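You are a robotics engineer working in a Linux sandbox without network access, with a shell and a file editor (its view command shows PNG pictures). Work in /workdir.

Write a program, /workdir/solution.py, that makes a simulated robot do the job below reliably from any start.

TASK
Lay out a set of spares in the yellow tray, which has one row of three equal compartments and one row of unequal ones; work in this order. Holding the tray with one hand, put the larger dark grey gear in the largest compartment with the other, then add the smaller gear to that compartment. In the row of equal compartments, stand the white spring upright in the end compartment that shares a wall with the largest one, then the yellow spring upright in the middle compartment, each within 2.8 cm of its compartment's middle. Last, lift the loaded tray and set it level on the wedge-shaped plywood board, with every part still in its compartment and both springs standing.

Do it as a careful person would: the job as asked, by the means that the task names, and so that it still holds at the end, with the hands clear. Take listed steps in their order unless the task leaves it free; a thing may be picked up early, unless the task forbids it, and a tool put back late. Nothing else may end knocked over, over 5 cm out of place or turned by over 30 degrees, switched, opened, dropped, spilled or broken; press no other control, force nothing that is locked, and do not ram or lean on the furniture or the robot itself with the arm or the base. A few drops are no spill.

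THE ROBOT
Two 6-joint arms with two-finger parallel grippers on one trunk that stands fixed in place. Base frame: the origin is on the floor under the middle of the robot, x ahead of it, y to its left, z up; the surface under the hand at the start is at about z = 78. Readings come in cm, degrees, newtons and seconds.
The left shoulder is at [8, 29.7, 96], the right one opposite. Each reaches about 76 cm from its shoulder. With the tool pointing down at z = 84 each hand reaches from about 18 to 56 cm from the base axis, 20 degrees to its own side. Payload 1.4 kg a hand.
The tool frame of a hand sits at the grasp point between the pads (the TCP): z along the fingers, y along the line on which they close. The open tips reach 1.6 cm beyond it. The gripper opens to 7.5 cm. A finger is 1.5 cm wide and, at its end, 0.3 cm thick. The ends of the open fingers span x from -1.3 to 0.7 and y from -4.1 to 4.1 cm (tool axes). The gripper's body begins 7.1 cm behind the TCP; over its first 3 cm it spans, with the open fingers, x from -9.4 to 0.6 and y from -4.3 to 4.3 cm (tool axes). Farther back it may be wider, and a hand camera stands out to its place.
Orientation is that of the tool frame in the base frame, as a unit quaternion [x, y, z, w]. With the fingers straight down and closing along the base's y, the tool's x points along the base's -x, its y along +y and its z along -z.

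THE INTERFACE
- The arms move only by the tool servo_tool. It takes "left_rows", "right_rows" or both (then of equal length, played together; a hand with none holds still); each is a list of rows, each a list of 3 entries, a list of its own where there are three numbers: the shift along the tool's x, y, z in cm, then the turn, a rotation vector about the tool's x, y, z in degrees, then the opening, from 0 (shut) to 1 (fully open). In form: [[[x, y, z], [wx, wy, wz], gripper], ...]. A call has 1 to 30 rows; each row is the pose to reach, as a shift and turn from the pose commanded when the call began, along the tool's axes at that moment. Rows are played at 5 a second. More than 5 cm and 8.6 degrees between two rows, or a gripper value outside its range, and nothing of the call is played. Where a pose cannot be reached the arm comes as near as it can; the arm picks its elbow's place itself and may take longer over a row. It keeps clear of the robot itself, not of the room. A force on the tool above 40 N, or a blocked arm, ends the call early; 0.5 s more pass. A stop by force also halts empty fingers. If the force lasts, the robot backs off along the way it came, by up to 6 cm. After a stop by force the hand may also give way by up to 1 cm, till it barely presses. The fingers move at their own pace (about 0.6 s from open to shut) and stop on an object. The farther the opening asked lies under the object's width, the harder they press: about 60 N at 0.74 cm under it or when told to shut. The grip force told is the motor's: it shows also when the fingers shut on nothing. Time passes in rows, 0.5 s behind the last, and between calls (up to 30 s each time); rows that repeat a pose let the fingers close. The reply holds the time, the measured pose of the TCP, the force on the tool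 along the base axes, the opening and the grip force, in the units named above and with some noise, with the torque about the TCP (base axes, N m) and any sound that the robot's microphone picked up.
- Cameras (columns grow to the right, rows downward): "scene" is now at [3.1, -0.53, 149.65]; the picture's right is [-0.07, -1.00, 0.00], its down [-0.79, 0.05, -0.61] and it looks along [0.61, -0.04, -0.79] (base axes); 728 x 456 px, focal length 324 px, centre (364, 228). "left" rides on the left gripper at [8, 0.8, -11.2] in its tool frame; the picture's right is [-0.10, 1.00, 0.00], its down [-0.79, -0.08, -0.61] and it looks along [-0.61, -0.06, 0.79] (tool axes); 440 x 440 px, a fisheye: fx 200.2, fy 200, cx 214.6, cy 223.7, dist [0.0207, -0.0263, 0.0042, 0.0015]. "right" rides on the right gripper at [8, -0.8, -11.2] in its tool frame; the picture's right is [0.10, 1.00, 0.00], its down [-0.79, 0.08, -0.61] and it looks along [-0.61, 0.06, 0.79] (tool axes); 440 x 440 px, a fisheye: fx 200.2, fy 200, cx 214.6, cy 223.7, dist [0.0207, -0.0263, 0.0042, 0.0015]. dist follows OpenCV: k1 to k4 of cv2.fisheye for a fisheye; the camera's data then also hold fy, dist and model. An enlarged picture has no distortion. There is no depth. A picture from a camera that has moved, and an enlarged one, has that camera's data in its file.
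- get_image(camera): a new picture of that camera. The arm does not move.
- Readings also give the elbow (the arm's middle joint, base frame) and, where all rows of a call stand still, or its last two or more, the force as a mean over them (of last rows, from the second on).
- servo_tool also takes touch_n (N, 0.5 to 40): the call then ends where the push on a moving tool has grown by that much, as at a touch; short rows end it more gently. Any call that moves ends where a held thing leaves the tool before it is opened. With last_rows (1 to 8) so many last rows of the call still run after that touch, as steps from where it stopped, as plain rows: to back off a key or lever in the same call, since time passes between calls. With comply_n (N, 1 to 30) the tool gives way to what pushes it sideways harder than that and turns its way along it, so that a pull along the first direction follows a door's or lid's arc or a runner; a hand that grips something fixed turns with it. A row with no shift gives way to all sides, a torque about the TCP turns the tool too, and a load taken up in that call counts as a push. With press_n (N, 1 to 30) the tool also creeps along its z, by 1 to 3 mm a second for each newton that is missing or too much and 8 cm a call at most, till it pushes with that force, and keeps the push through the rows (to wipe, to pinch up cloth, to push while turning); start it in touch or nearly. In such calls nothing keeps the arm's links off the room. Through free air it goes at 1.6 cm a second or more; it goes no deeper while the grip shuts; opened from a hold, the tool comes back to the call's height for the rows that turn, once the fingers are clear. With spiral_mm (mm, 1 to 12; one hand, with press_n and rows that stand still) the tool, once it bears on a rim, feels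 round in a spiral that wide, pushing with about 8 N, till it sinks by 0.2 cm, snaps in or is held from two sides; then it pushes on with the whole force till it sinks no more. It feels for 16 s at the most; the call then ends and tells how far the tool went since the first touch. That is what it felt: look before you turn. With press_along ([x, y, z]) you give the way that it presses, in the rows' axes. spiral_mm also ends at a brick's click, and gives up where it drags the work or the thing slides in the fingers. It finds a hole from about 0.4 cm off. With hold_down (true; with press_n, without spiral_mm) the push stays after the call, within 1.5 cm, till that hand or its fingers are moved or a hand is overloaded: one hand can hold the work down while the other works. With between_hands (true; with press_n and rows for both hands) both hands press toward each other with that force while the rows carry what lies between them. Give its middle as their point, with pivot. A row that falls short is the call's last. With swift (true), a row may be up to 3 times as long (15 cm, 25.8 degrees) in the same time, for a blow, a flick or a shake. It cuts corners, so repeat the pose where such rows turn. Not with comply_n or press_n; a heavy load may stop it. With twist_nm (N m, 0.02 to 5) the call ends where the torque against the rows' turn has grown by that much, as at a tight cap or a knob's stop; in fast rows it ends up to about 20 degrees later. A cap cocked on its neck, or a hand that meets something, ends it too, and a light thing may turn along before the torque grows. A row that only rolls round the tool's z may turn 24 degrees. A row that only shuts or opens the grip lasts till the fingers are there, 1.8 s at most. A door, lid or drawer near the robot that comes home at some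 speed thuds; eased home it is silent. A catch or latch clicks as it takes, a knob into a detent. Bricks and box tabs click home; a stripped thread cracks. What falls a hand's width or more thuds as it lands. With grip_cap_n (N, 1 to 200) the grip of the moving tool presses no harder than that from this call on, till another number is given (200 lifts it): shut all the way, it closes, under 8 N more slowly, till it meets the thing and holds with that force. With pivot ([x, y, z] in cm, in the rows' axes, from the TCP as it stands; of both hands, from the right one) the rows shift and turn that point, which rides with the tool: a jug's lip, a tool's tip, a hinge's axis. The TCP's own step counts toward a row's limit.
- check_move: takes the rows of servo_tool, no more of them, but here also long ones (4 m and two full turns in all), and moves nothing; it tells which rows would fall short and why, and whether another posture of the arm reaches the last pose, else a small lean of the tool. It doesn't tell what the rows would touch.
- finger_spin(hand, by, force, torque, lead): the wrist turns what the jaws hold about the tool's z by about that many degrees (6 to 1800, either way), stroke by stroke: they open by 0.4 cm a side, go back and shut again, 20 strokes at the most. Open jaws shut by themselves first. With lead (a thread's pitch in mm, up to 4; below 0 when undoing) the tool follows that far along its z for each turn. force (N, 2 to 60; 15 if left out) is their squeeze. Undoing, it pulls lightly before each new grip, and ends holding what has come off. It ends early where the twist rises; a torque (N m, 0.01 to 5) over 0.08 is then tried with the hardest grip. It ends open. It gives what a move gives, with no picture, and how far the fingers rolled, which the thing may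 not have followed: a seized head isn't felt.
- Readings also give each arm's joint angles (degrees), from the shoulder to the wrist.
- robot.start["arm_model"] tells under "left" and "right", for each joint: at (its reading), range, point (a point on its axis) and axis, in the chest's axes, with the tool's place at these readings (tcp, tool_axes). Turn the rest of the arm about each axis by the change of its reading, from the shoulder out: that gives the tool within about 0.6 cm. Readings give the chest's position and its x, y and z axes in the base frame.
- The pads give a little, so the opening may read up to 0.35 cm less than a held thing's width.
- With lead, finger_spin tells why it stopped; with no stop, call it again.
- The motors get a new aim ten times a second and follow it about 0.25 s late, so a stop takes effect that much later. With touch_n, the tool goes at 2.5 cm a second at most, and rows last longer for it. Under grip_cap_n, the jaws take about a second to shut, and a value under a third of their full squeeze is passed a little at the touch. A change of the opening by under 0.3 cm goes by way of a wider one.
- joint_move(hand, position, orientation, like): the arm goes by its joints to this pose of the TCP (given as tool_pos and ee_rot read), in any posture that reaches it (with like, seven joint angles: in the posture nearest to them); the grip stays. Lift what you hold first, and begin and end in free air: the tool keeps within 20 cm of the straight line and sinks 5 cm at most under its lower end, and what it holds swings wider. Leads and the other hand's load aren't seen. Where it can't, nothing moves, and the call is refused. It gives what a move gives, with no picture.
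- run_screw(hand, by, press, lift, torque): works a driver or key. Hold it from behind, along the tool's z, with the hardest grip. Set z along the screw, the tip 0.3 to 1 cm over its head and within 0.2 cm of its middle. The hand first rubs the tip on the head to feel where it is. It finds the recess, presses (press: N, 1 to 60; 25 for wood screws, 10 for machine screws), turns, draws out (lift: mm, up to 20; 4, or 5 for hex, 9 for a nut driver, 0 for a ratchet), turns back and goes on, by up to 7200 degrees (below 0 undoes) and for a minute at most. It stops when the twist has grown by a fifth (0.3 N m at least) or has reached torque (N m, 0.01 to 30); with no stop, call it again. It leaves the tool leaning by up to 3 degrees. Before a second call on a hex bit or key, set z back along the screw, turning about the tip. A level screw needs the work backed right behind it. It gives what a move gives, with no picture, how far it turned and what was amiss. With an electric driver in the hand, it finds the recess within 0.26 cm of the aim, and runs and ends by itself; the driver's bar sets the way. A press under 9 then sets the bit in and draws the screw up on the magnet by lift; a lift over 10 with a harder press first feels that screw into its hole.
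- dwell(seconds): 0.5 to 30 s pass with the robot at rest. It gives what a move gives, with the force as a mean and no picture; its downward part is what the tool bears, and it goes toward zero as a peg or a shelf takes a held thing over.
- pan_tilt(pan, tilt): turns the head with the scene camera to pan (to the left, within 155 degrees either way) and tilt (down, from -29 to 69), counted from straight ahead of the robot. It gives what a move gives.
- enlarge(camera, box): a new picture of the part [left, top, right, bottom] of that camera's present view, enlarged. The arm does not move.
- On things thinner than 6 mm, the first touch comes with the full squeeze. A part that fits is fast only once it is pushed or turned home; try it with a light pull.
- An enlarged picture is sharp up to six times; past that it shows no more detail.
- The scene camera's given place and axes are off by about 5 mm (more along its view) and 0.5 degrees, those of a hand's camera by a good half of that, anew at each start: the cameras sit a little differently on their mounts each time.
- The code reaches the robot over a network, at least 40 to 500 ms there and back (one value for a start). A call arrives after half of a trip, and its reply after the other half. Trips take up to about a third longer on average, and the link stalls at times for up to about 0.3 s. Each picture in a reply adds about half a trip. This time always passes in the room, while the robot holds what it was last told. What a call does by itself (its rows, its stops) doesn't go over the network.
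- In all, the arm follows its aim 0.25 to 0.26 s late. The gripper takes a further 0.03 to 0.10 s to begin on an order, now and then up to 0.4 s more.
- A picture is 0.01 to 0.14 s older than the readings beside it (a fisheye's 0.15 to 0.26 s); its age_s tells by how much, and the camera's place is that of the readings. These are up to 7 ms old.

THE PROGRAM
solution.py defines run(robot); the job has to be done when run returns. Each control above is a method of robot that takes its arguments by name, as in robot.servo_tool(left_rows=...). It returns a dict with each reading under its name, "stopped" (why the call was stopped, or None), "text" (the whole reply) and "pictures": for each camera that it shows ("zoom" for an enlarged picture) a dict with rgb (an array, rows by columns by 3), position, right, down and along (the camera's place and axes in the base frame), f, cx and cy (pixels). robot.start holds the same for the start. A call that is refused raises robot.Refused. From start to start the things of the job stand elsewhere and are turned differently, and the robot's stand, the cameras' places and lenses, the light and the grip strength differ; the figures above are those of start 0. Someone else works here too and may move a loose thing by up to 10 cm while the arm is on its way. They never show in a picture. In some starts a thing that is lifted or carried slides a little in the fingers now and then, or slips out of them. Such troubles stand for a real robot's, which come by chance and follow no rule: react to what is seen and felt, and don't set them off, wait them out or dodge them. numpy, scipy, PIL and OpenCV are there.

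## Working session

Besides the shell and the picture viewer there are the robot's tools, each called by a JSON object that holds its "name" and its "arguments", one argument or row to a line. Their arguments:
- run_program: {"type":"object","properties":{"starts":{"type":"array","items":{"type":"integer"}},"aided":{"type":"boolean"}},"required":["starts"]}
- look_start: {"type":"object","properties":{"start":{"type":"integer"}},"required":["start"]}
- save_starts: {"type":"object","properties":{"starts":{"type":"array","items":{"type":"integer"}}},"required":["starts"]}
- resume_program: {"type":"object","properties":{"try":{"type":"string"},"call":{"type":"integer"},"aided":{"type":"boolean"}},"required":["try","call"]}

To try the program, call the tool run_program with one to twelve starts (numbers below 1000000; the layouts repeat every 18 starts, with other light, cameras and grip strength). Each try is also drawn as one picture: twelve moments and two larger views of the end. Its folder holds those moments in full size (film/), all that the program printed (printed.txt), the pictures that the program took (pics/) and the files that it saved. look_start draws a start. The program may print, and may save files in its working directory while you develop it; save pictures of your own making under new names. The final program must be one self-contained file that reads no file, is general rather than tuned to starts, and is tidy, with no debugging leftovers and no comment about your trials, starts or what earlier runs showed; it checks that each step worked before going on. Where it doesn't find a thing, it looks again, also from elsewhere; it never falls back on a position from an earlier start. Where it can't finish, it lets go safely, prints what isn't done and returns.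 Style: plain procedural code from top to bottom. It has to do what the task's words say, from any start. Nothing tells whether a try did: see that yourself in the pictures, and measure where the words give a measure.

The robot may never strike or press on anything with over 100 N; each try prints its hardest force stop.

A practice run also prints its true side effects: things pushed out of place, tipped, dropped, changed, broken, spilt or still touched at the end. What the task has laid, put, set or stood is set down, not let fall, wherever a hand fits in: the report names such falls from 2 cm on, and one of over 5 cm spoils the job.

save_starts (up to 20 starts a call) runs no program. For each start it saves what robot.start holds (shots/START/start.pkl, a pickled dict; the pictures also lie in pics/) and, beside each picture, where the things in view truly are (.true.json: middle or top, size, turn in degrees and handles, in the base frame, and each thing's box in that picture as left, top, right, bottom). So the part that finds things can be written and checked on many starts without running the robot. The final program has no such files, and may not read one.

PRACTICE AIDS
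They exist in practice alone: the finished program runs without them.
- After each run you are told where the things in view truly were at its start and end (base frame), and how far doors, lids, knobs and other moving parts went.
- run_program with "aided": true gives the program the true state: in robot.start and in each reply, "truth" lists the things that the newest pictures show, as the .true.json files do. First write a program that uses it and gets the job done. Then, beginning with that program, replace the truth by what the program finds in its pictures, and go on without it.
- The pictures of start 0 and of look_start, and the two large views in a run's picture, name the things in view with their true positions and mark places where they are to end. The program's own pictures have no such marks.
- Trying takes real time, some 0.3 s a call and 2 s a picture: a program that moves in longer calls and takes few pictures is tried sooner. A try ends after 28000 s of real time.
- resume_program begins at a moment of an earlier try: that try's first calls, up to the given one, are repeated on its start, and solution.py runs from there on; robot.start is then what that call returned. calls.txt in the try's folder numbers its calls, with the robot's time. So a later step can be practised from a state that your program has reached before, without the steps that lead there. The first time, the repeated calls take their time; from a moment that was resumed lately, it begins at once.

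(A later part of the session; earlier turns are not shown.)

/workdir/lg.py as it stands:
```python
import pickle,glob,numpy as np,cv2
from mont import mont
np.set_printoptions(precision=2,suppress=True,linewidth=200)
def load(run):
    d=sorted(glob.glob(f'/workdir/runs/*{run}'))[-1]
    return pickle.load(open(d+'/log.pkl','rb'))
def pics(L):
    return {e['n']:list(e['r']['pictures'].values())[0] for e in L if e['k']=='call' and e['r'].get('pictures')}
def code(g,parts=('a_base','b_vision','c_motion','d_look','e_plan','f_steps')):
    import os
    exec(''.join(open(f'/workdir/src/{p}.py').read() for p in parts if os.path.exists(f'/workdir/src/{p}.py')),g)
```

```bash
cd /workdir && cat src/e_plan.py
```

```text
# ---------------------------------------------------------------- planning

def strain(margin, ample):
    """A cost that is nil with an ample margin, 1 with none, and endless below that."""
    return np.where(margin < 0, np.inf, (1 - np.clip(margin / ample, 0, 1)) ** 2)


def squeeze(margins, ample):
    """The cost of the margins along a way. It may be as tight as its ends are, but otherwise must not touch."""
    if margins.min() < min(0, margins[0] - 0.2, margins[-1] - 0.2):
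        return np.inf
    return max(0, 1 - margins[2:-2].min() / ample) ** 2 + (np.maximum(0, 1 - margins / ample / 2.5) ** 2).mean() / 3


def cheapest(poses, costs, count):
    order = np.argsort(costs)[:min(count, np.isfinite(costs).sum())]
    return np.array(poses)[order], costs[order]


def hand_points(width):
    """Points on the fingers, and round the gripper's body and camera."""
    points = [lattice(np.linspace(-10, 1, 6), span(4.8, 2.4), (-5.6, -9)), lattice((7, 10.2), (-1.6, 1.6), (-10.4, -13.6))]
    for z in (1.6, 1.1, 0.6, 0.1, -0.4, -0.9, -1.5, -2.1, -2.8, -3.5, -4.4):
        back, front, thick = (np.interp(-z, -FINGER[:, 0], FINGER[:, k]) for k in (1, 2, 3))
        faces = np.outer((-1, 1), (width / 2, width / 2 + thick)).ravel()
        points.append(lattice(np.linspace(back, front, int(front - back) // 2 + 2), faces, [z]))
    return np.vstack(points)


def held_points(arm):
    """Points on what a hand holds, in the tool's axes."""
    return apply(arm["in_hand"], tray_points() if arm["holds"] == "tray" else part_points(arm["holds"], 8))


def arm_balls(arm, poses):
    """The middles of the balls that enclose a hand, its wrist and the forearm."""
    joints = joints_for(arm, poses)
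    leans = np.cumsum(joints[:, 1:4] + arm["zero"], 1)
    upper, last = (Rotation.from_euler("ZY", np.c_[arm["sense"] * joints[:, 0], leans[:, k]], True) for k in (0, 2))
    wrists = poses @ frame(arm["wrist"])
    wrists[:, :3, :3] = last.as_matrix()
    wrists, elbows = apply_each(wrists, WRIST_BALLS[:, :3]), arm["base"] + upper.apply([0, 0, arm["lengths"][0]])
    forearms = wrists[:, -1:] + FOREARM_BALLS[:, :1] * (elbows[:, None] - wrists[:, -1:])
    return np.concatenate([apply_each(poses, HAND_BALLS[:, :3]), wrists, forearms], 1)


def arm_gaps(arm, poses, other, other_poses):
    """The spare room between the arms, for each pose of the one and each pose of the other."""
    first, second = arm_balls(arm, poses), arm_balls(other, other_poses)
    radii = np.r_[HAND_BALLS[:, 3], WRIST_BALLS[:, 3], FOREARM_BALLS[:, 1]]
    distances = cdist(first.reshape(-1, 3), second.reshape(-1, 3)).reshape(*first.shape[:2], *second.shape[:2])
    return (distances - radii - radii[:, None, None]).min((1, 3)) - ARM_GAP


def other_arm(world, arm):
    return world["left" if arm["hand"] == "right" else "right"]


def room(world, points, ignore=()):
    """How far each point is from the nearest thing on the bench."""
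    gap = world["edge"] + FREE_DEPTH - points[..., 0]
    if "clutter" not in ignore:
        gap = np.minimum(gap, np.maximum(on_map(world["clutter"], points), points[..., 2] - BENCH - CLUTTER_HEIGHT))
    if "tray" not in ignore:
        gap = np.minimum(gap, wall_room(apply(np.linalg.inv(world["tray"]), points)))
    for name, pose in world["parts"].items():
        if name not in ignore:
            x, y, z = np.moveaxis(apply(np.linalg.inv(pose), points), -1, 0)
            gap = np.minimum(gap, np.maximum(np.hypot(x, y) - PARTS[name]["radius"], abs(z) - PARTS[name]["height"] / 2))
    return gap


def bare_bench(world, points, ignore=()):
    """How far points on the bench are from anything but its bare top."""
    return np.min([room(world, points + [0, 0, 0.5], ignore), outside_tray(world["tray"], points) - 0.5,
                   outside_board(world["board"], points) + 0.5, points[..., 0] - world["edge"] + 0.5], 0)


def bench_in_sight(world, poses):
    """The area of bare bench by which a hand's camera can find its place at each pose."""
    cameras = apply_each(poses, HAND_CAMERA[None])
    rays = lattice(span(21, 3.5), span(21, 3.5), [BENCH]) - cameras * [0, 0, 1]
    seen = (rays * (poses[:, :3, :3] @ HAND_VIEW)[:, None]).sum(-1) > 0.47 * norm(rays)
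    seen &= (norm(rays[..., :2]) < 6 - 2.4 * rays[..., 2]) & (bare_bench(world, cameras + rays, ["tray", *PARTS]) > 1.8)
    return 3.5 ** 2 * seen.sum(1)


def reach_costs(arm, poses):
    """How awkward it is for an arm to come down to each of these poses."""
    joints = joints_at(arm, [poses, raised(poses, HOVER)])
    askew = ((joints[0, ..., 4] - 90) / 70) ** 2 + (joints[0, ..., 5] / 200) ** 2
    return 1.5 * strain(joint_room(arm, joints).min(0), 19) + askew


def pose_costs(world, arm, poses, width, ignore, least, ample):
    """The same, with the view, earlier mishaps and the nearness of the other hand and of things (least to ample)."""
    costs, other = reach_costs(arm, poses), other_arm(world, arm)
    good = np.isfinite(costs)
    if not good.any():
        return costs
    poses = poses[good]
    points = apply_each(poses, hand_points(width))
    nearest = room(world, points, ignore).min(1)
    costs[good] += 2 * strain(nearest - least, ample - least) + 12 * np.maximum(0.4 - nearest, 0) ** 2
    costs[good] += strain((points[..., 2] - floor_under(world, points)).min(1) + 0.3, 0.3)
    costs[good] += 2 * strain(bench_in_sight(world, poses), 260)
    for failed in world["failed"]:
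        costs[good] += 0.6 * (abs(poses - failed) < [0.25, 0.25, 0.25, 1.5]).all((1, 2))
    if other["claim"] is not None:
        gaps = np.min([arm_gaps(arm, raised(poses, by), other, other["claim"][None])[:, 0] for by in (0, HOVER)], 0)
        costs[good] += 2 * strain(gaps - np.clip(outside_tray(world["tray"], poses[:, :3, 3]), 0, 2.5), 2.2)
    return costs


def plan_route(world, arm, start, end):
    """The cost of the best way for a hand and its load from start to end, and that way."""
    points, other, held = hand_points(arm["opening"] or arm["width"]), other_arm(world, arm), arm["holds"]
    lowest, ignore = TRAVEL_HEIGHT, [held] + (load_of(world) if held == "tray" else [])
    if held:
        lowest, points = max(start[2, 3], end[2, 3]) - BENCH, np.vstack([points, held_points(arm)])
    best = np.inf, None
    for lift, bulge in lattice((0, 1.2, 2.4, 4), (0, -3, 3, -6, 6, -10, 10, -15, 15)):
        cost = lift / 2 + abs(bulge) / 30
        if cost < best[0]:
            path = route(arm, start, end, lowest + lift, bulge)
            cost += 3 * squeeze(room(world, apply_each(path, points), ignore).min(1), 0.9)
            cost += squeeze(joint_room(arm, joints_at(arm, path)) + 3, 3)
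            if held:
                cost += 2 * squeeze((path @ arm["in_hand"])[:, 0, 3] - world["edge"] - 2, 4)
            if other["claim"] is not None:
                cost += 2 * squeeze(arm_gaps(arm, path, other, other["claim"][None])[:, 0], 2.2)
            best = min(best, (cost, path), key=lambda option: option[0])
    return best


def ways_to_hold(name, fallen):
    """Poses of a part in the tool's axes, each with a cost, for the tilts of the tool when the part stands."""
    for tilt in range(-90, 91, 5) if fallen else range(0, 46, 5):
        if name in GEARS:
            tips = 0.1 + 0.6 * np.sin(np.radians(tilt)) - PARTS[name]["height"] / 2
            grips = [tool_pose([0.1, 0, tips], 0, tilt) @ frame([0, 0, -1.6])]
        else:
            grips = [tool_pose([0, 0, up], 0, tilt) @ frame([0, 0, -0.8]) for up in (0.7, -0.3)[:1 + fallen]]
        for rank, grip in enumerate(grips):
            yield np.linalg.inv(grip), min(((tilt - 15) / 50) ** 2, 0.5) + 0.2 * rank


def same_poses(name, poses, step):
    """All the poses, in steps round its axis, in which a part lies just as in these."""
    flips = (0, 180) if name in SPRINGS and not upright(poses[0]) else (0,)
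    turns = [frame([0, 0, 0], turn([0, 0, by]) @ turn([0, flip, 0])) for by, flip in lattice(range(0, 360, step), flips)]
    return np.asarray(poses)[:, None] @ np.array(turns)


def jaw_width(world, name, point):
    """How wide the fingers open round a part: less where the tray's walls are near."""
    slack = 0.9 if outside_tray(world["tray"], point) > 2.5 else 0.35 if name in GEARS else 0.55
    return 2 * (PARTS[name]["radius"] + slack)


def plan_drop(world, arm, name, in_hand, goals, goal_costs):
    """The cost and the pose of the hand for the best way to set a held part down in one of these poses.

    In the tray a gear may touch down on its rim first, so that the fingers stand steeper between the walls.
    """
    if not len(goals):
        return np.inf, None
    point = goals[0][:3, 3]
    leans = np.array((0, 10, 20) if name in GEARS and outside_tray(world["tray"], point) < 0 else (0,))
    landings = np.array([resting(name, [0, 0, -PARTS[name]["height"] / 2], 0, lean) for lean in leans])
    poses = same_poses(name, goals, 15)[:, :, None] @ landings @ np.linalg.inv(in_hand)
    costs = np.broadcast_to(goal_costs[:, None, None] + (leans / 30) ** 2, poses.shape[:3]).ravel()
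    poses = poses.reshape(-1, 4, 4)
    likely = np.argsort(costs + reach_costs(arm, poses))[:900]
    least = -0.25 if name in GEARS else 0.0
    costs = costs[likely] + pose_costs(world, arm, poses[likely], jaw_width(world, name, point), [name], least, 0.7)
    return costs.min(), poses[likely[costs.argmin()]]


def plan_transfer(world, arm, name, goals, goal_costs):
    """The cost of taking a part to one of these poses, the hand's pose to grip it and its pose in the hand.

    Beside a wall the open fingers may come down off its middle; shutting, they draw it to theirs.
    """
    part = world["parts"][name]
    width, alike = jaw_width(world, name, part[:3, 3]), same_poses(name, [part], 10)[0]
    asides = np.array([frame([0, side * (width / 2 - PARTS[name]["radius"]), 0]) for side in (0, -0.6, 0.6)])
    best = np.inf, None, None
    for in_hand, cost in sorted(ways_to_hold(name, not upright(part)), key=lambda way: way[1]):
        grips = (alike @ np.linalg.inv(in_hand) @ asides[:, None]).reshape(-1, 4, 4)
        costs = cost + pose_costs(world, arm, grips, width, [name], -0.3, 1.2) + np.repeat([0, 1, 1], len(alike))
        if costs.min() < best[0]:
            grip = grips[costs.argmin()]
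            total, drop = plan_drop(world, arm, name, in_hand, goals, goal_costs + costs.min())
            if total < best[0]:
                empty, laden = dict(arm, opening=width), dict(arm, opening=width, holds=name, in_hand=in_hand)
                total += plan_route(world, empty, drawn_in(arm, AHEAD), raised(grip, HOVER))[0] / 4
                total += plan_route(world, laden, raised(grip, HOVER + 0.4), raised(drop, HOVER))[0] / 2
            best = min(best, (total, grip, in_hand), key=lambda option: option[0])
    return best


def cell_goals(world, name):
    """How a part may stand in its compartment, with costs. The larger gear leaves room for the smaller."""
    low, high = PARTS[name]["cell"]
    if name in GEARS:
        offsets = lattice(span(1, 0.5), span(1, 0.5)) * ((high - low) / 2 - PARTS[name]["radius"] - 0.55)
    else:
        offsets = lattice(span(0.4, 0.4), span(0.8, 0.8))
    spots = apply(world["tray"], np.c_[(low + high) / 2 + offsets, np.full(len(offsets), TRAY_FLOOR)])
    costs = 3 * strain(room(world, spots + [0, 0, 0.5], [name, "tray"]) - PARTS[name]["radius"], 1.6)
    if name in SPRINGS:
        costs += 0.3 * norm(offsets)
    elif name == GEARS[0]:
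        costs += 3 * strain(abs(offsets[:, 0]), 2.0)
    return cheapest([resting(name, spot) for spot in spots], costs, 25)


def handy_goals(world, name, lean):
    """Poses on the bench from which the left hand can take a part well, or stand it up if it lies, with costs."""
    left = world["left"]
    spots, costs = bench_spots(world, [name])
    azimuths = azimuth_of(left, spots)
    angles = [(0, 45)] if lean else lattice((-30, 0, 30), (15, 30))
    grips = np.array([tool_pose(spot + [0, 0, 2], azimuth + by, tilt)
                      for spot, azimuth in zip(spots, azimuths) for by, tilt in angles])
    alone = dict(world, right=dict(world["right"], claim=None))
    taking = np.minimum(pose_costs(world, left, grips, 4.5, [name], 0.5, 1.5),
                        pose_costs(alone, left, grips, 4.5, [name], 0.5, 1.5) + 1.5)
    costs += 2 * taking.reshape(len(spots), -1).min(1) + norm(spots - world["parts"][name][:3, 3]) / 40
    return cheapest([resting(name, spot, azimuth, lean) for spot, azimuth in zip(spots, azimuths)], costs, len(spots))


def bench_spots(world, ignore=()):
    """Free spots on the bare bench, with costs."""
    spots = lattice(world["edge"] + np.arange(3.5, 24, 2.5), span(45, 3), [BENCH])
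    gaps = bare_bench(world, spots, ignore)
    return spots[gaps > 3], strain(gaps[gaps > 3] - 3, 3)


def pinches():
    """Poses of a hand that pinches one of the walls, in the tray's frame."""
    poses = []
    for x, y, along, draft in PINCH_PLACES:
        wall = frame([x, y, PINCH_HEIGHT], turn([0, 0, along]) @ turn([draft, 0, 0]))
        poses += [wall @ tool_pose([0, 0, 0], way, tilt) @ frame([0, 0, -1.6]) for way in (0, 180) for tilt in (8, 20, 31, 41)]
    return np.array(poses)


def work_costs(world, trays):
    """For each pose of the tray, how awkward it is for the left hand to fill it while the right one holds it.

    Also gives the right hand's pose for each.
    """
    left, right = world["left"], world["right"]

    def over_cell(name, height, tilts):
        middle = np.r_[PARTS[name]["cell"].mean(0), height]
        return np.array([tool_pose(middle, *angles) for angles in lattice(range(0, 360, 30), tilts)])

    drops = over_cell(GEARS[0], 0.7, (10, 20, 30)) @ frame([0, 0, -1.6])
    drop_costs = 1.5 * strain(wall_room(apply_each(drops, hand_points(3.0))).min(1) + 0.2, 1.2)
    drop_costs += 2 * norm(drops[:, :2, 2]) ** 2
    hold_costs = strain(norm(pinches()[:, :2, 3] - drops[0, :2, 3]) - 8, 1)
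    drops, holds = trays[:, None] @ drops, trays[:, None] @ pinches()
    rest = sum(reach_costs(left, trays[:, None] @ over_cell(name, 4, (20, 30))).min(1) / 2 for name in SPRINGS)
    rest += (trays[:, 1, 3] / 20) ** 2
    bounds = rest + (drop_costs + reach_costs(left, drops)).min(1) + (hold_costs + reach_costs(right, holds)).min(1)
    costs, chosen, ignore = np.full(len(trays), np.inf), holds[:, 0].copy(), ["tray", *GEARS] + load_of(world)
    for i in cheapest(range(len(trays)), bounds, 120)[0]:
        there = dict(world, tray=trays[i])
        drop, a = cheapest(drops[i], drop_costs + pose_costs(there, left, drops[i], 3.0, ignore, 0.3, 1.2), 12)
        hold, b = cheapest(holds[i], hold_costs + pose_costs(there, right, holds[i], PINCH_OPENING, ignore, 0.3, 1.2), 30)
        if len(drop) and len(hold):
            gaps = np.min([arm_gaps(left, raised(drop, by), right, hold) for by in (0, HOVER)], 0)
            pairs = a[:, None] + b + 2 * strain(gaps - 0.3, 3.3)
            costs[i], chosen[i] = pairs.min() + rest[i], hold[pairs.min(0).argmin()]
    return costs, chosen


def stations(world):
    """Poses in which the tray can stand free on the bench between the arms, with costs."""
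    grid = lattice(world["edge"] + np.arange(8, 24, 3), span(20, 4), range(0, 360, 20))
    trays = np.array([level_frame(*entry) for entry in grid])
    points = apply_each(trays, tray_points())
    costs = strain(room(world, points + [0, 0, 0.5], ["tray"] + load_of(world)).min(1) - 1.2, 2.5)
    behind = room(world, points + [3, 0, 0.5], ["tray", "clutter"] + load_of(world)).min(1)
    costs += 2 * strain(behind + 3, 6)  # a part close behind the tray is hard to get at
    costs += strain(outside_board(world["board"], points).min(1) - 0.8, 1) / 2
    costs += strain(points[..., 0].min(1) - world["edge"] + 1, 2) / 2
    return trays[np.isfinite(costs)], costs[np.isfinite(costs)]


def board_stations(world):
    """Poses of the tray over the widest part of the board, costing more the more of it overhangs."""
    corners = world["board"]
    trays = np.array([level_frame(*board_middle(corners), yaw, BENCH + BOARD_THICKNESS) for yaw in range(0, 360, 10)])
    points = apply_each(trays, tray_points())
    costs = strain(room(world, points, ["tray"] + load_of(world)).min(1) - 0.3, 1.5)
    costs += 2 * strain(-outside_board(corners, apply_each(trays, LOADED_MIDDLE[None]))[:, 0] - 1.5, 2.5)
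    overhang = np.maximum(outside_board(corners, points), 0).mean(1)
    return trays, costs + overhang - overhang.min()


def plan_tray_move(world, trays, stop_costs, goal_costs, worth):
    """The next move of the tray toward the best of these poses, if all told it costs less than worth.

    The way may lead over other poses, where the tray is set down and gripped anew. Gives the arm, its pinch in the
    tray's frame and the pose to go to, or None.
    """
    arms, grips, now = [world[hand] for hand in SIDE], pinches(), world["tray"]
    ignore = ["tray"] + load_of(world)
    levers = TRAY_MOVE_COST + (norm(grips[:, :2, 3]) / 12) ** 2 + norm(grips[:, :2, 2]) ** 4
    ends = np.array([reach_costs(arm, trays[:, None] @ grips) for arm in arms]) + stop_costs[:, None] / 2
    remaining = goal_costs
    for _ in range(2):
        onward = (ends + remaining[:, None]).min(1, keepdims=True) + levers
        remaining = np.minimum(goal_costs, (ends + onward).min((0, 2)) + 0.5)
    starts = np.array([pose_costs(world, arm, now @ grips, PINCH_OPENING, ["tray"], 0.25, 1.2) for arm in arms]) + levers
    effort = np.array([apart(now, tray) for tray in trays]) @ [0.01, 0.001]
    costs = starts[:, None] + ends + (remaining + effort + stop_costs / 2)[:, None]
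    best = worth, None
    for a, t, g in zip(*np.unravel_index(np.argsort(costs, None)[:150], costs.shape)):
        if costs[a, t, g] + 0.3 >= best[0]:
            break
        end = trays[t] @ grips[g]
        cost = costs[a, t, g] + strain(room(world, apply(end, hand_points(PINCH_OPENING)), ignore).min() - 0.5, 1)
        if cost < best[0]:
            lifted = [raised(tray, BENCH + TRAY_LIFT - tray[2, 3]) @ grips[g] for tray in (now, trays[t])]
            laden = dict(arms[a], opening=PINCH_OPENING, holds="tray", in_hand=np.linalg.inv(grips[g]))
            cost += plan_route(world, laden, *lifted)[0]
        best = min(best, (cost, (arms[a], grips[g], trays[t])), key=lambda option: option[0])
    return best[1]
```

```bash
cd /workdir && cat src/f_steps.py src/z_debug.py src/z_fault.py
```

```text
# ---------------------------------------------------------------- steps

def way_to(world, arm, end):
    path = plan_route(world, arm, hand_pose(arm), end)[1]
    if path is None:
        raise Mishap(f"the {arm['hand']} hand has no free way")
    return path


def travel(world, arm, end, speed=14.0):
    """Take a hand to a pose. An idle other hand makes way first."""
    if not other_arm(world, arm)["holds"]:
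        park(world, other_arm(world, arm))
    if arm["parked"]:
        swing(world, arm, AHEAD)
    follow(world, arm, way_to(world, arm, end), speed)


def hover(world, arm, pose, speed=14.0):
    """Bring a hand over a pose. Should the step fail, other poses will be preferred."""
    world["aim"] = pose
    travel(world, arm, raised(pose, HOVER), speed)


def park(world, arm):
    """Take an empty hand out to its own side, clear of the bench and of the head camera's view."""
    if not arm["parked"]:
        start, end = hand_pose(arm), drawn_in(arm, AHEAD)
        if start[2, 3] < BENCH + PARK_HEIGHT - 3:
            path = plan_route(world, arm, start, end)[1] if "clutter" in world else None
            follow(world, arm, route(arm, start, end, PARK_HEIGHT - 5) if path is None else path, 16)
        swing(world, arm, ASIDE)
        arm["parked"] = True


def sight_in(world, arm):
    """Over bare bench, measure where a hand's fingertips lie before its camera and where the hand is on the map."""
    spots, _ = bench_spots(world)
    poses = np.array([tool_pose(spot, azimuth_of(arm, spot), 10) for spot in spots])
    behind_tips = bare_bench(world, apply_each(poses, lattice([-0.8], (-6.6, 6.6), [0]))).min(1)
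    poses = poses @ frame([5.5, 0, -10.5])
    costs = 2 * strain(behind_tips, 4) + reach_costs(arm, poses) + abs(azimuth_of(arm, spots)) / 200
    for least in (0.72, 0.66, 0.6, 0.5):
        arm["opening"] = FULL_OPEN
        travel(world, arm, poses[costs.argmin()])
        zoom = picture_from(world["robot"].enlarge(camera=arm["hand"], box=TIP_BOX), "zoom")
        offset, score = fingertip_offset(zoom, arm["read"], arm["width"])
        if score > least:
            arm["tip_offset"] = offset + [0, 0, 0.11]
            hand_look(world, arm)
            return
        costs += norm(spots - spots[costs.argmin()]) < 8
    raise Mishap(f"the {arm['hand']} fingertips do not show")


def search_by_hand(world):
    """Look for missing parts with the hands' cameras: over the tray, behind it and along the bench."""
    points = [world["tray"][:3, 3] + [beyond, 0, 0] for beyond in (0, 9)]
    points += list(lattice([world["edge"] + 16], (0, 22, -22, 44, -44), [BENCH]))
    for point in points:
        arm = world["left" if point[1] > 0 else "right"]
        poses = np.array([tool_pose(point + [-back, 0, 14], azimuth_of(arm, point) + by, tilt)
                          for back, by, tilt in lattice(range(-6, 19, 3), (-70, 0, 70), (-15, 0))])
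        cameras = apply_each(poses, HAND_CAMERA[None])[:, 0]
        costs = reach_costs(arm, poses) + norm(cameras[:, :2] - point[:2]) / 4
        if missing_parts(world) and np.isfinite(costs.min()):
            arm["opening"] = FULL_OPEN
            travel(world, arm, poses[costs.argmin()])
            picture = hand_close_up(world, arm, hand_look(world, arm), point, 14)
            find_parts(world, [picture], picture, {})
    if missing_parts(world):
        raise Unseen(f"the {missing_parts(world)[0]} is not in sight")


def come_down(world, arm, locate):
    """Bring the hovering hand down to the pose that locate() finds, and give that pose.

    The joints stick in short moves, so after a miss the hand goes up again and aims off by as much.
    """
    allowance = np.zeros(3)
    for tolerance in (0.35, 0.45, 0.55):
        target = locate()
        move(world, arm, raised(target, HOVER - 0.4))
        move(world, arm, shifted(target, allowance), 4)
        target = locate()
        miss = target[:3, 3] - hand_pose(arm)[:3, 3]
        if norm(miss[:2]) < tolerance + 0.1 and miss[2] > -tolerance:
            return target
        allowance += np.clip(0.7 * miss, -0.4, 0.4)
        move(world, arm, raised(hand_pose(arm), HOVER))
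    raise Mishap(f"the {arm['hand']} hand does not get down to its place")


def pick_up(world, arm, name, grip, in_hand):
    def locate():
        look_at_part(world, arm, name)
        if upright(world["parts"][name]) != upright(part):
            raise Mishap(f"the {name} does not lie as it seemed to")
        return shifted(grip, world["parts"][name][:3, 3] - part[:3, 3])

    part = world["parts"][name]
    arm["opening"] = jaw_width(world, name, part[:3, 3])
    hover(world, arm, grip)
    grip = come_down(world, arm, locate)
    set_fingers(world, arm, 0, PART_GRIP)
    if arm["width"] < LEAST_PART:
        raise Mishap(f"the fingers missed the {name}")
    short = np.minimum(grip[:3, 3] - hand_pose(arm)[:3, 3], [np.inf, np.inf, 0.1]) @ grip[:3, :3]
    arm["holds"], arm["in_hand"] = name, shifted(in_hand, short * [1, 0, 1])
    del world["parts"][name]
    move(world, arm, raised(grip, HOVER + 0.4))


def let_go(world, arm, opening):
    """Open the fingers and take them straight up and away."""
    set_fingers(world, arm, opening)
    arm["holds"] = arm["claim"] = None
    move(world, arm, raised(hand_pose(arm), HOVER + 0.3), 4)


def set_down(world, arm, goals, goal_costs):
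    """Set the held part down in the best of these poses, and see that it is there."""
    name = arm["holds"]
    cost, drop = plan_drop(world, arm, name, arm["in_hand"], goals, goal_costs)
    if not np.isfinite(cost):
        raise Mishap(f"there is no room to set the {name} down")
    hover(world, arm, drop, 10)
    picture = hand_look(world, arm)
    if outside_tray(world["tray"], goals[0][:3, 3]) < 0:
        drop = see_tray(world, picture) @ drop
    come_down(world, arm, lambda: raised(drop, -0.1))
    if arm["width"] < LEAST_PART:
        raise Mishap(f"the {name} has slipped out")
    part = drop @ arm["in_hand"]
    world["parts"][name] = resting(name, np.r_[part[:2, 3], floor_under(world, part[:3, 3])]) if name in GEARS else part
    let_go(world, arm, jaw_width(world, name, part[:3, 3]))
    look_at_part(world, arm, name)


def transfer(world, arms, name, goals, goal_costs, worth=np.inf):
    """Take a part to one of these poses with the better of the arms, if that costs less than worth."""
    plans = [plan_transfer(world, arm, name, goals, goal_costs) for arm in arms]
    (cost, grip, in_hand), arm = min(zip(plans, arms), key=lambda option: option[0][0])
    if cost < worth:
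        pick_up(world, arm, name, grip, in_hand)
        set_down(world, arm, goals, goal_costs)
    return cost < worth


def make_handy(world, name):
    """Stand a part where the left hand can take it well. Failing that, lay it there, or take the tray away from it."""
    left, right = world["left"], world["right"]
    standing, lying = handy_goals(world, name, 0), handy_goals(world, name, 90)
    options = [(*standing, np.inf)] if upright(world["parts"][name]) else [(*standing, 7), (*lying, np.inf)]
    claim, right["claim"] = right["claim"], None
    if not any(transfer(world, [left, right], name, *option) for option in options):
        if 0 < outside_tray(world["tray"], world["parts"][name][:3, 3]) < 5:
            bring_tray(world, anyway=True)
        raise Mishap(f"neither hand could take the {name}")
    right["claim"] = claim


def grip_tray(world, arm, pinch):
    def locate():
        see_tray(world, hand_look(world, arm))
        return world["tray"] @ pinch

    arm["opening"] = PINCH_OPENING
    hover(world, arm, world["tray"] @ pinch)
    come_down(world, arm, locate)
    set_fingers(world, arm, 0)
    if arm["width"] < LEAST_WALL:
        raise Mishap("the fingers missed the tray's wall")
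    see_tray(world, hand_look(world, arm), 0.3)
    arm.update(holds="tray", claim=hand_pose(arm), in_hand=np.linalg.inv(hand_pose(arm)) @ world["tray"])


def carrying(arm, tray, height):
    """The pose of the hand that holds the tray level, at a height over the bench."""
    return level_frame(*tray[:2, 3], yaw_of(tray), BENCH + height) @ np.linalg.inv(arm["in_hand"])


def move_tray(world, arm, pinch, goal):
    """Carry the tray to a pose in short legs, levelling it anew after each, as it may slide in the fingers."""
    grip_tray(world, arm, pinch)
    for height in (1.5, TRAY_LIFT, TRAY_LIFT):
        move(world, arm, carrying(arm, world["tray"], height), 3)
        see_held_tray(world, arm)
    trays = way_to(world, arm, carrying(arm, goal, TRAY_LIFT)) @ arm["in_hand"]
    for leg in np.array_split(trays[1:], 1 + int(np.dot(apart(world["tray"], goal), (1 / 12, 1 / 120)))):
        path = [carrying(arm, tray, max(tray[2, 3] - BENCH, TRAY_LIFT)) for tray in leg]
        follow(world, arm, [hand_pose(arm)] + path, 7)
        see_held_tray(world, arm)
    floor, board = goal[2, 3] - BENCH, world["board"]
    world["board"] = refit_board([head_look(world, np.r_[board.mean(0), BENCH], 800)], board)
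    if floor > 0 and world["board"] is not board:
        raise Mishap("the board has been moved")
    move(world, arm, carrying(arm, goal, floor + 0.8), 3)
    see_held_tray(world, arm)
    for _ in range(3):
        if (hand_pose(arm) @ arm["in_hand"])[2, 3] > goal[2, 3] + 0.2:
            move(world, arm, carrying(arm, goal, floor - 0.15), 1.5)
    put_tray(world, goal)
    let_go(world, arm, PINCH_OPENING)
    see_tray(world, hand_look(world, arm))


def bring_tray(world, anyway=False):
    """Stand the tray where both hands can work on it, unless it is well enough placed."""
    trays, stop_costs = stations(world)
    goal_costs = work_costs(world, trays)[0]
    for forced in (anyway, False, False, False):
        worth = np.inf if forced else work_costs(world, world["tray"][None])[0][0]
        plan = plan_tray_move(world, trays, stop_costs, goal_costs, worth)
        if plan is None:
            break
        move_tray(world, *plan)


def put_in_gears(world):
    """The right hand holds the tray while the left one puts the gears in."""
    left, right = world["left"], world["right"]
    names = [name for name in GEARS if not in_place(world, name)]
    if not names:
        return
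    bring_tray(world)
    costs, holds = work_costs(world, world["tray"][None])
    if not np.isfinite(costs[0]):
        raise Mishap("the hands cannot both get at the tray")
    right["claim"] = holds[0]
    for name in names:
        for worth in (4.5, np.inf, np.inf):
            if plan_transfer(world, left, name, *cell_goals(world, name))[0] < worth:
                break
            make_handy(world, name)
    grip_tray(world, right, np.linalg.inv(world["tray"]) @ holds[0])
    for name in names:
        if not transfer(world, [left], name, *cell_goals(world, name)) or not in_place(world, name):
            raise Mishap(f"the {name} did not get into its compartment")
    park(world, left)
    let_go(world, right, PINCH_OPENING)


def stand_spring(world, name):
    arms = [world["left"], world["right"]]
    for worth in (5, 6, 8, np.inf):
        if in_place(world, name) or transfer(world, arms, name, *cell_goals(world, name), worth):
            break
        if worth > 5 and upright(world["parts"][name]):
            bring_tray(world)
        else:
            make_handy(world, name)
    if not in_place(world, name):
        raise Mishap(f"the {name} did not get into its compartment")


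def deliver_tray(world):
    """Lift the tray onto the board, turning it on the bench first if no one grip can do that."""
    for stops_left in (2, 1, 0):
        (trays, stop_costs), (goals, goal_costs) = stations(world), board_stations(world)
        stop_costs = stop_costs + (2 - stops_left) * TRAY_MOVE_COST
        plan = plan_tray_move(world, np.concatenate([trays, goals]), np.r_[stop_costs, np.zeros(len(goals))],
                              np.r_[np.full(len(trays), np.inf), goal_costs], np.inf)
        if plan is None:
            raise Mishap("no hand can take the tray to the board")
        move_tray(world, *plan)
        if on_board(world):
            return


def put_down_here(world, arm):
    """Lower what the hand holds till it touches, and let go."""
    points = tray_points() if arm["holds"] == "tray" else part_points(arm["holds"])
    points = apply(hand_pose(arm) @ arm["in_hand"], points)
    floor = BENCH + BOARD_THICKNESS * (outside_board(world["board"], points) < 0)
    move(world, arm, raised(hand_pose(arm), (floor - points[:, 2]).max()), 2)
    let_go(world, arm, arm["width"] + 1.2)


def clear_hands(world):
    """Set down what the hands hold, let go and take both arms out of the way."""
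    for arm in sorted((world[hand] for hand in SIDE), key=lambda arm: arm["holds"] == "tray"):
        if arm["holds"] in PARTS and arm["width"] > LEAST_PART:
            spots, costs = bench_spots(world)
            goals = [resting(arm["holds"], spot) for spot in spots]
            with suppress(Mishap):
                set_down(world, arm, *cheapest(goals, costs + norm(spots - hand_pose(arm)[:3, 3]) / 20, 80))
        if arm["holds"] and arm["width"] > LEAST_WALL:
            with suppress(Mishap):
                put_down_here(world, arm)
        if hand_pose(arm)[2, 3] < BENCH + TRAVEL_HEIGHT - 1:
            let_go(world, arm, arm["opening"] or arm["width"] + 1.0)
        arm["holds"] = arm["claim"] = None
        park(world, arm)


def undone(world):
    missing = [f"the {name} is not in its place" for name in PARTS if not in_place(world, name)]
    return missing + ([] if on_board(world) else ["the tray is not on the board"])


def run(robot):
    world = dict(robot=robot, head_fix=np.eye(4), parts={}, aim=np.eye(4), failed=[])
    world.update({hand: new_arm(robot.start, hand) for hand in SIDE})
    turn_head(world, 0)
    for rounds_left in range(ROUNDS, -1, -1):
        try:
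            clear_hands(world)
            survey(world)
            if not undone(world) or not rounds_left:
                break
            for hand in SIDE:
                if world[hand]["tip_offset"] is None:
                    sight_in(world, world[hand])
            search_by_hand(world)
            if not undone(world):
                break
            put_in_gears(world)
            for name in SPRINGS:
                stand_spring(world, name)
            deliver_tray(world)
        except (Mishap, robot.Refused) as mishap:
            print(f"Looking again, as {mishap}.")
            world["failed"].append(world["aim"])
            if isinstance(mishap, Unseen):
                turn_head(world, (0, 12, -12)[rounds_left % 3])
    with suppress(Mishap, robot.Refused):
        clear_hands(world)
    print("Not done: " + "; ".join(undone(world)) if undone(world) else "Done: the loaded tray stands on the board.")


# ---- debug shim (practice only)
import pickle as _pickle, traceback as _tb, time as _time, copy as _copy
_LOG = []
_NOW = dict(t=0, n=0, truth={})
def _slim(x, depth=0):
    if isinstance(x, dict):
        if 'robot' in x: return 'W'
        if 'lengths' in x: return x['hand']
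        if 'rgb' in x: return ('pic', x.get('n'))
        return {k: _slim(v) for k, v in x.items()}
    if isinstance(x, (list, tuple)): return [_slim(v) for v in x] if len(x) < 40 else 'long'
    if isinstance(x, np.ndarray): return x.copy() if x.size < 200 else 'big'
    if callable(x): return 'fn'
    return x
class _Spy:
    def __init__(self, robot):
        self._r = robot; self.start = robot.start; self.Refused = robot.Refused
        _LOG.append(dict(k='start', r={k: v for k, v in robot.start.items() if k != 'pictures'}))
    def __getattr__(self, name):
        def call(**kw):
            r = getattr(self._r, name)(**kw)
            _NOW['n'] += 1; _NOW['t'] = r.get('time_s', _NOW['t'])
            for p in (r.get('pictures') or {}).values(): p['n'] = _NOW['n']
            _LOG.append(dict(k='call', name=name, kw=kw, r=_copy.deepcopy(r), n=_NOW['n'], t=_NOW['t']))
            r.pop('truth', None)
            return r
        return call
def _state(w):
    s = {k: _copy.deepcopy(w.get(k)) for k in ('tray', 'parts', 'board', 'edge', 'head_fix')}
    for h in SIDE:
        if h in w and 'read' in w[h]: s[h] = _copy.deepcopy(w[h])
    return s
def _spy_on(name):
    f = globals()[name]
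    def g(*a, **kw):
        w = a[0] if a and isinstance(a[0], dict) and 'robot' in a[0] else None
        if w is not None: _NOW['world'] = w
        _LOG.append(dict(k='in', name=name, a=_slim(a), kw=_slim(kw), n=_NOW['n'], t=_NOW['t'], state=_state(w) if w else None))
        t0 = _time.process_time()
        try:
            r = f(*a, **kw)
        except Exception as e:
            _LOG.append(dict(k='err', name=name, e=repr(e), n=_NOW['n'], t=_NOW['t'])); raise
        _LOG.append(dict(k='out', name=name, a=_slim(a), r=_slim(r), n=_NOW['n'], t=_NOW['t'], cpu=_time.process_time() - t0, state=_state(w) if w else None,
                         pose=r['pose'].copy() if isinstance(r, dict) and 'rgb' in r else None))
        return r
    globals()[name] = g
for _n, _f in list(globals().items()):
    if callable(_f) and getattr(_f, '__code__', None) and not _n.startswith('_') and _n not in ('take_readings', 'play', 'follow', 'room', 'other_arm', 'floor_under', 'load_of', 'pose_costs', 'plan_route', 'jaw_width', 'put_tray', 'on_board', 'in_place', 'cell_spots', 'missing_parts', 'clear_view', 'hand_picture') and (
            _f.__code__.co_varnames[:1] == ('world',) or _n in ('register', 'fit_part', 'fit_tray', 'fingertip_offset', 'find_tray', 'find_board')):
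        _spy_on(_n)
_run = run
def run(robot):
    try:
        _run(_Spy(robot))
    except Exception:
        print(_tb.format_exc()[-900:])
    finally:
        w = _NOW.get('world', {})
        _LOG.append(dict(k='end', world={k: v for k, v in w.items() if k != 'robot'}))
        _pickle.dump(_LOG, open('log.pkl', 'wb'))

# ---- fault injection (practice only)
_F = {}
_travel, _run2 = travel, run
def travel(world, arm, end, speed=14.0):
    n = arm["holds"]
    if n in _F and outside_tray(world["tray"], end[:3, 3]) < 0:
        share, lean = _F.pop(n)
        path = way_to(world, arm, end); path = path[:max(2, int(3 + share * 17))].copy()
        path[-1] = path[-1] @ frame([0, 0, 0], turn(lean))
        follow(world, arm, path, speed); set_fingers(world, arm, arm["width"] + 0.8); set_fingers(world, arm, 0, 20)
        arm["holds"] = None
        raise Mishap(f"the {n} was dropped on purpose at {share:.1f}")
    return _travel(world, arm, end, speed)
def run(robot):
    rng = np.random.default_rng(int(robot.start["pictures"]["scene"]["rgb"].sum()))
    for n in [GEARS[rng.integers(2)], *SPRINGS]:
        _F[n] = (rng.uniform(0.7, 0.95) if n in GEARS else rng.uniform(0, 1)), np.r_[rng.normal(0, 12, 2), 0]
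    _run2(robot)
```

```bash
cd /workdir && ls runs | tail -8; ls runs/017* | head -30; cat ed.py; cat mv.py; cat pv.py; cat rep.py; cat cl.py
```

```text
016_start22
016_start23
017_start24
017_start25
017_start26
017_start27
017_start28
017_start29
runs/017_start24:
calls.txt
film
film.png
log.pkl
pics
printed.txt
solution.py

runs/017_start25:
calls.txt
film
film.png
log.pkl
pics
printed.txt
solution.py

runs/017_start26:
calls.txt
film
film.png
log.pkl
pics
printed.txt
solution.py

runs/017_start27:
calls.txt
film
def sub(f,*pairs):
    p=f'/workdir/src/{f}.py';s=open(p).read()
    for a,b in zip(pairs[::2],pairs[1::2]):
        assert s.count(a)==1,(s.count(a),a)
        s=s.replace(a,b)
    open(p,'w').write(s)
def fn(f,text,after=None):
    """replace (or insert after `after`) the top-level function(s) in text"""
    import re
    p=f'/workdir/src/{f}.py';s=open(p).read()
    def where(name):
        a=s.find(f'\ndef {name}(')
        if a<0: return None
        m=re.search(r'\n\n\n(?=\S)',s[a+1:]);return a+1,(a+1+m.start() if m else len(s.rstrip('\n')))
    for t in re.split(r'\n\n\n(?=def )',text.strip('\n')):
        name=re.match(r'def (\w+)',t).group(1);w=where(name)
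        if w: s=s[:w[0]]+t+s[w[1]:]
        else:
            w=where(after);s=s[:w[1]]+'\n\n\n'+t+s[w[1]:]
        after=name
    open(p,'w').write(s)
def rm(f,name):
    import re
    p=f'/workdir/src/{f}.py';s=open(p).read();a=s.index(f'\ndef {name}(');m=re.search(r'\n\n\n(?=\S)',s[a+1:])
    open(p,'w').write(s[:a+1]+s[a+1+m.end():] if m else s[:a-1])
"""true moves of things: python3 mv.py run KEYS a b"""
from rep import *
L=load(sys.argv[1]);TR=ident(L);st=[];last={}
for e in L:
    if e['k']=='in': st.append(e['name'])
    if e['k'] in('out','err'): st.pop()
    if e['k']=='call':
        t=at(TR,e['n']);o=[]
        for k in sys.argv[2]:
            if k not in t: continue
            s=f"{k}{t[k]['centre']} y{t[k]['yaw']:.0f} t{t[k]['tilt']}"
            if s!=last.get(k) or e['n']==int(sys.argv[3]): o.append(s)
            last[k]=s
        if o and int(sys.argv[3])<=e['n']<=int(sys.argv[4]): print(e['n'],'/'.join(st[-2:]),*o)
"""python3 pv.py run:n,n ... -> raw pictures"""
from rep import *
ims=[]
for a in sys.argv[1:]:
    r,ns=a.split(':');P=pics(load(r))
    for n in ns.split(','):
        n=max(k for k in P if k<=int(n));im=P[n]['rgb'];h,w=im.shape[:2];im=cv2.resize(im[:,max(0,(w-h)//2):][:,:h],(330,330),interpolation=cv2.INTER_AREA);cv2.putText(im,f'{n}',(3,14),0,.5,(255,0,255),1);ims.append(im)
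mont(ims,'v/a.png',min(4,len(ims)),1)
"""compact report of aided runs: python3 rep.py RUNPREFIX [starts]"""
from lg import *;import sys,re,os
code(globals())
def ident(L):
    """truth per call for the job's things, keyed L,S,a,b,T,B"""
    out={};last={}
    for e in L:
        if e['k'] not in('call','start') or not e['r'].get('truth'): continue
        cur={};sp=[]
        for t in e['r']['truth']:
            if 'centre' not in t: continue
            if 'pinion' in t['name']: cur['L' if max(t['size'][:2])>2.3 else 'S']=t
            elif t['name']=='parts tray': cur['T']=t
            elif 'plyw' in t['name']: cur['B']=t
            elif 'shock spring' in t['name']: sp.append(t)
        def d(t,k):
            if k not in last: return 1.5
            c=np.array(last[k]['centre'])
            if 'T' in last and 'T' in cur:
                A,B=(level_frame(*x['T']['centre'][:2],x['T']['yaw']) for x in (last,cur))
                if outside_tray(A,c)<0: c=apply(B@np.linalg.inv(A),c)
            return norm(t['centre']-c)**.5
        if len(sp)==2: cur['a'],cur['b']=sp if d(sp[0],'a')+d(sp[1],'b')<=d(sp[1],'a')+d(sp[0],'b') else sp[::-1]
        elif sp: cur[min('ab',key=lambda k:d(sp[0],k))]=sp[0]
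        last.update(cur);out[e.get('n',0)]=dict(last)
    return out
def at(TR,n): return TR[max(k for k in TR if k<=n)] if TR else {}
def verdict(t):
    if 'T' not in t: return ''
    T=level_frame(*t['T']['centre'][:2],t['T']['yaw']);o=[]
    for k in 'LSab':
        p=apply(np.linalg.inv(T),t[k]['centre']);o.append(f"{k}({p[0]:.1f},{p[1]:.1f}"+(f",t{t[k]['tilt']}" if t[k]['tilt'] else '')+")")
    p=apply(np.linalg.inv(level_frame(*t['B']['centre'][:2],t['B']['yaw'])),t['T']['centre'])
    return ' '.join(o)+f" T({p[0]:.1f},{p[1]:.1f},z{p[2]:.1f},t{t['T']['tilt']})"
def line(L):
    o=[];TR=ident(L);depth=[]
    for e in L:
        n=e.get('name')
        if e['k']=='in':
            depth.append(n)
            if n=='survey': o.append('|')
            if n=='pick_up': o.append(f"{e['a'][2][0].upper()}{e['a'][1][0]}@{e['n']}")
            if n=='set_down': o.append('>')
            if n=='grip_tray': o.append(f"{'T' if 'move_tray' in depth else 'H'}{e['a'][1][0]}@{e['n']}")
        if e['k'] in('out','err'): depth.pop()
        if e['k']=='out' and 'survey' not in depth:
            if n in('see_part','fit_tray','see_held_part') and e['r']: o.append(f"{e['r'][1]*100:.0f}")
            if n=='register' and e['r'] is None: o.append('noreg')
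            if n=='set_fingers' and e['a'][2]==0: o.append(f"w{e['state'][e['a'][1]]['width']:.2f}")
        if e['k']=='err' and (not o or not o[-1].startswith('!')): o.append(f"!{e['n']}:{e['e'][8:110]}")
        if e['k']=='call' and any('out of reach' in k for k in e['r']): o.append(f"short@{e['n']}")
    return ' '.join(o)+'\n   => '+verdict(at(TR,1e9))
if __name__=='__main__':
    for d in sorted(glob.glob(f'runs/{sys.argv[1]}_start*'),key=lambda d:int(d.split('start')[1])):
        s=d.split('start')[1]
        if len(sys.argv)>2 and s not in sys.argv[2:]: continue
        print(s,line(pickle.load(open(d+'/log.pkl','rb'))))
"""python3 cl.py run a b : calls"""
from rep import *
L=load(sys.argv[1]);TR=ident(L);st=[]
for e in L:
    if e['k']=='in': st.append(e['name'])
    if e['k'] in('out','err'): st.pop()
    if e['k']=='call' and int(sys.argv[2])<=e['n']<=int(sys.argv[3]):
        r=e['r'];h=next((h for h in SIDE if f'{h}_rows' in e['kw'] or e['kw'].get('hand')==h),None)
        if h: print(e['n'],st[-1],h[0],len(e['kw'].get(f'{h}_rows',[])),np.round(r[f'{h}_tool_pos'],1),'F',np.round(r[f'{h}_ft_force']),'q',np.delete(np.round(r[f'{h}_joint angles']),2).astype(int),'w',r[f'{h}_gripper_width'],(r['stopped'] or '')[:30])
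```

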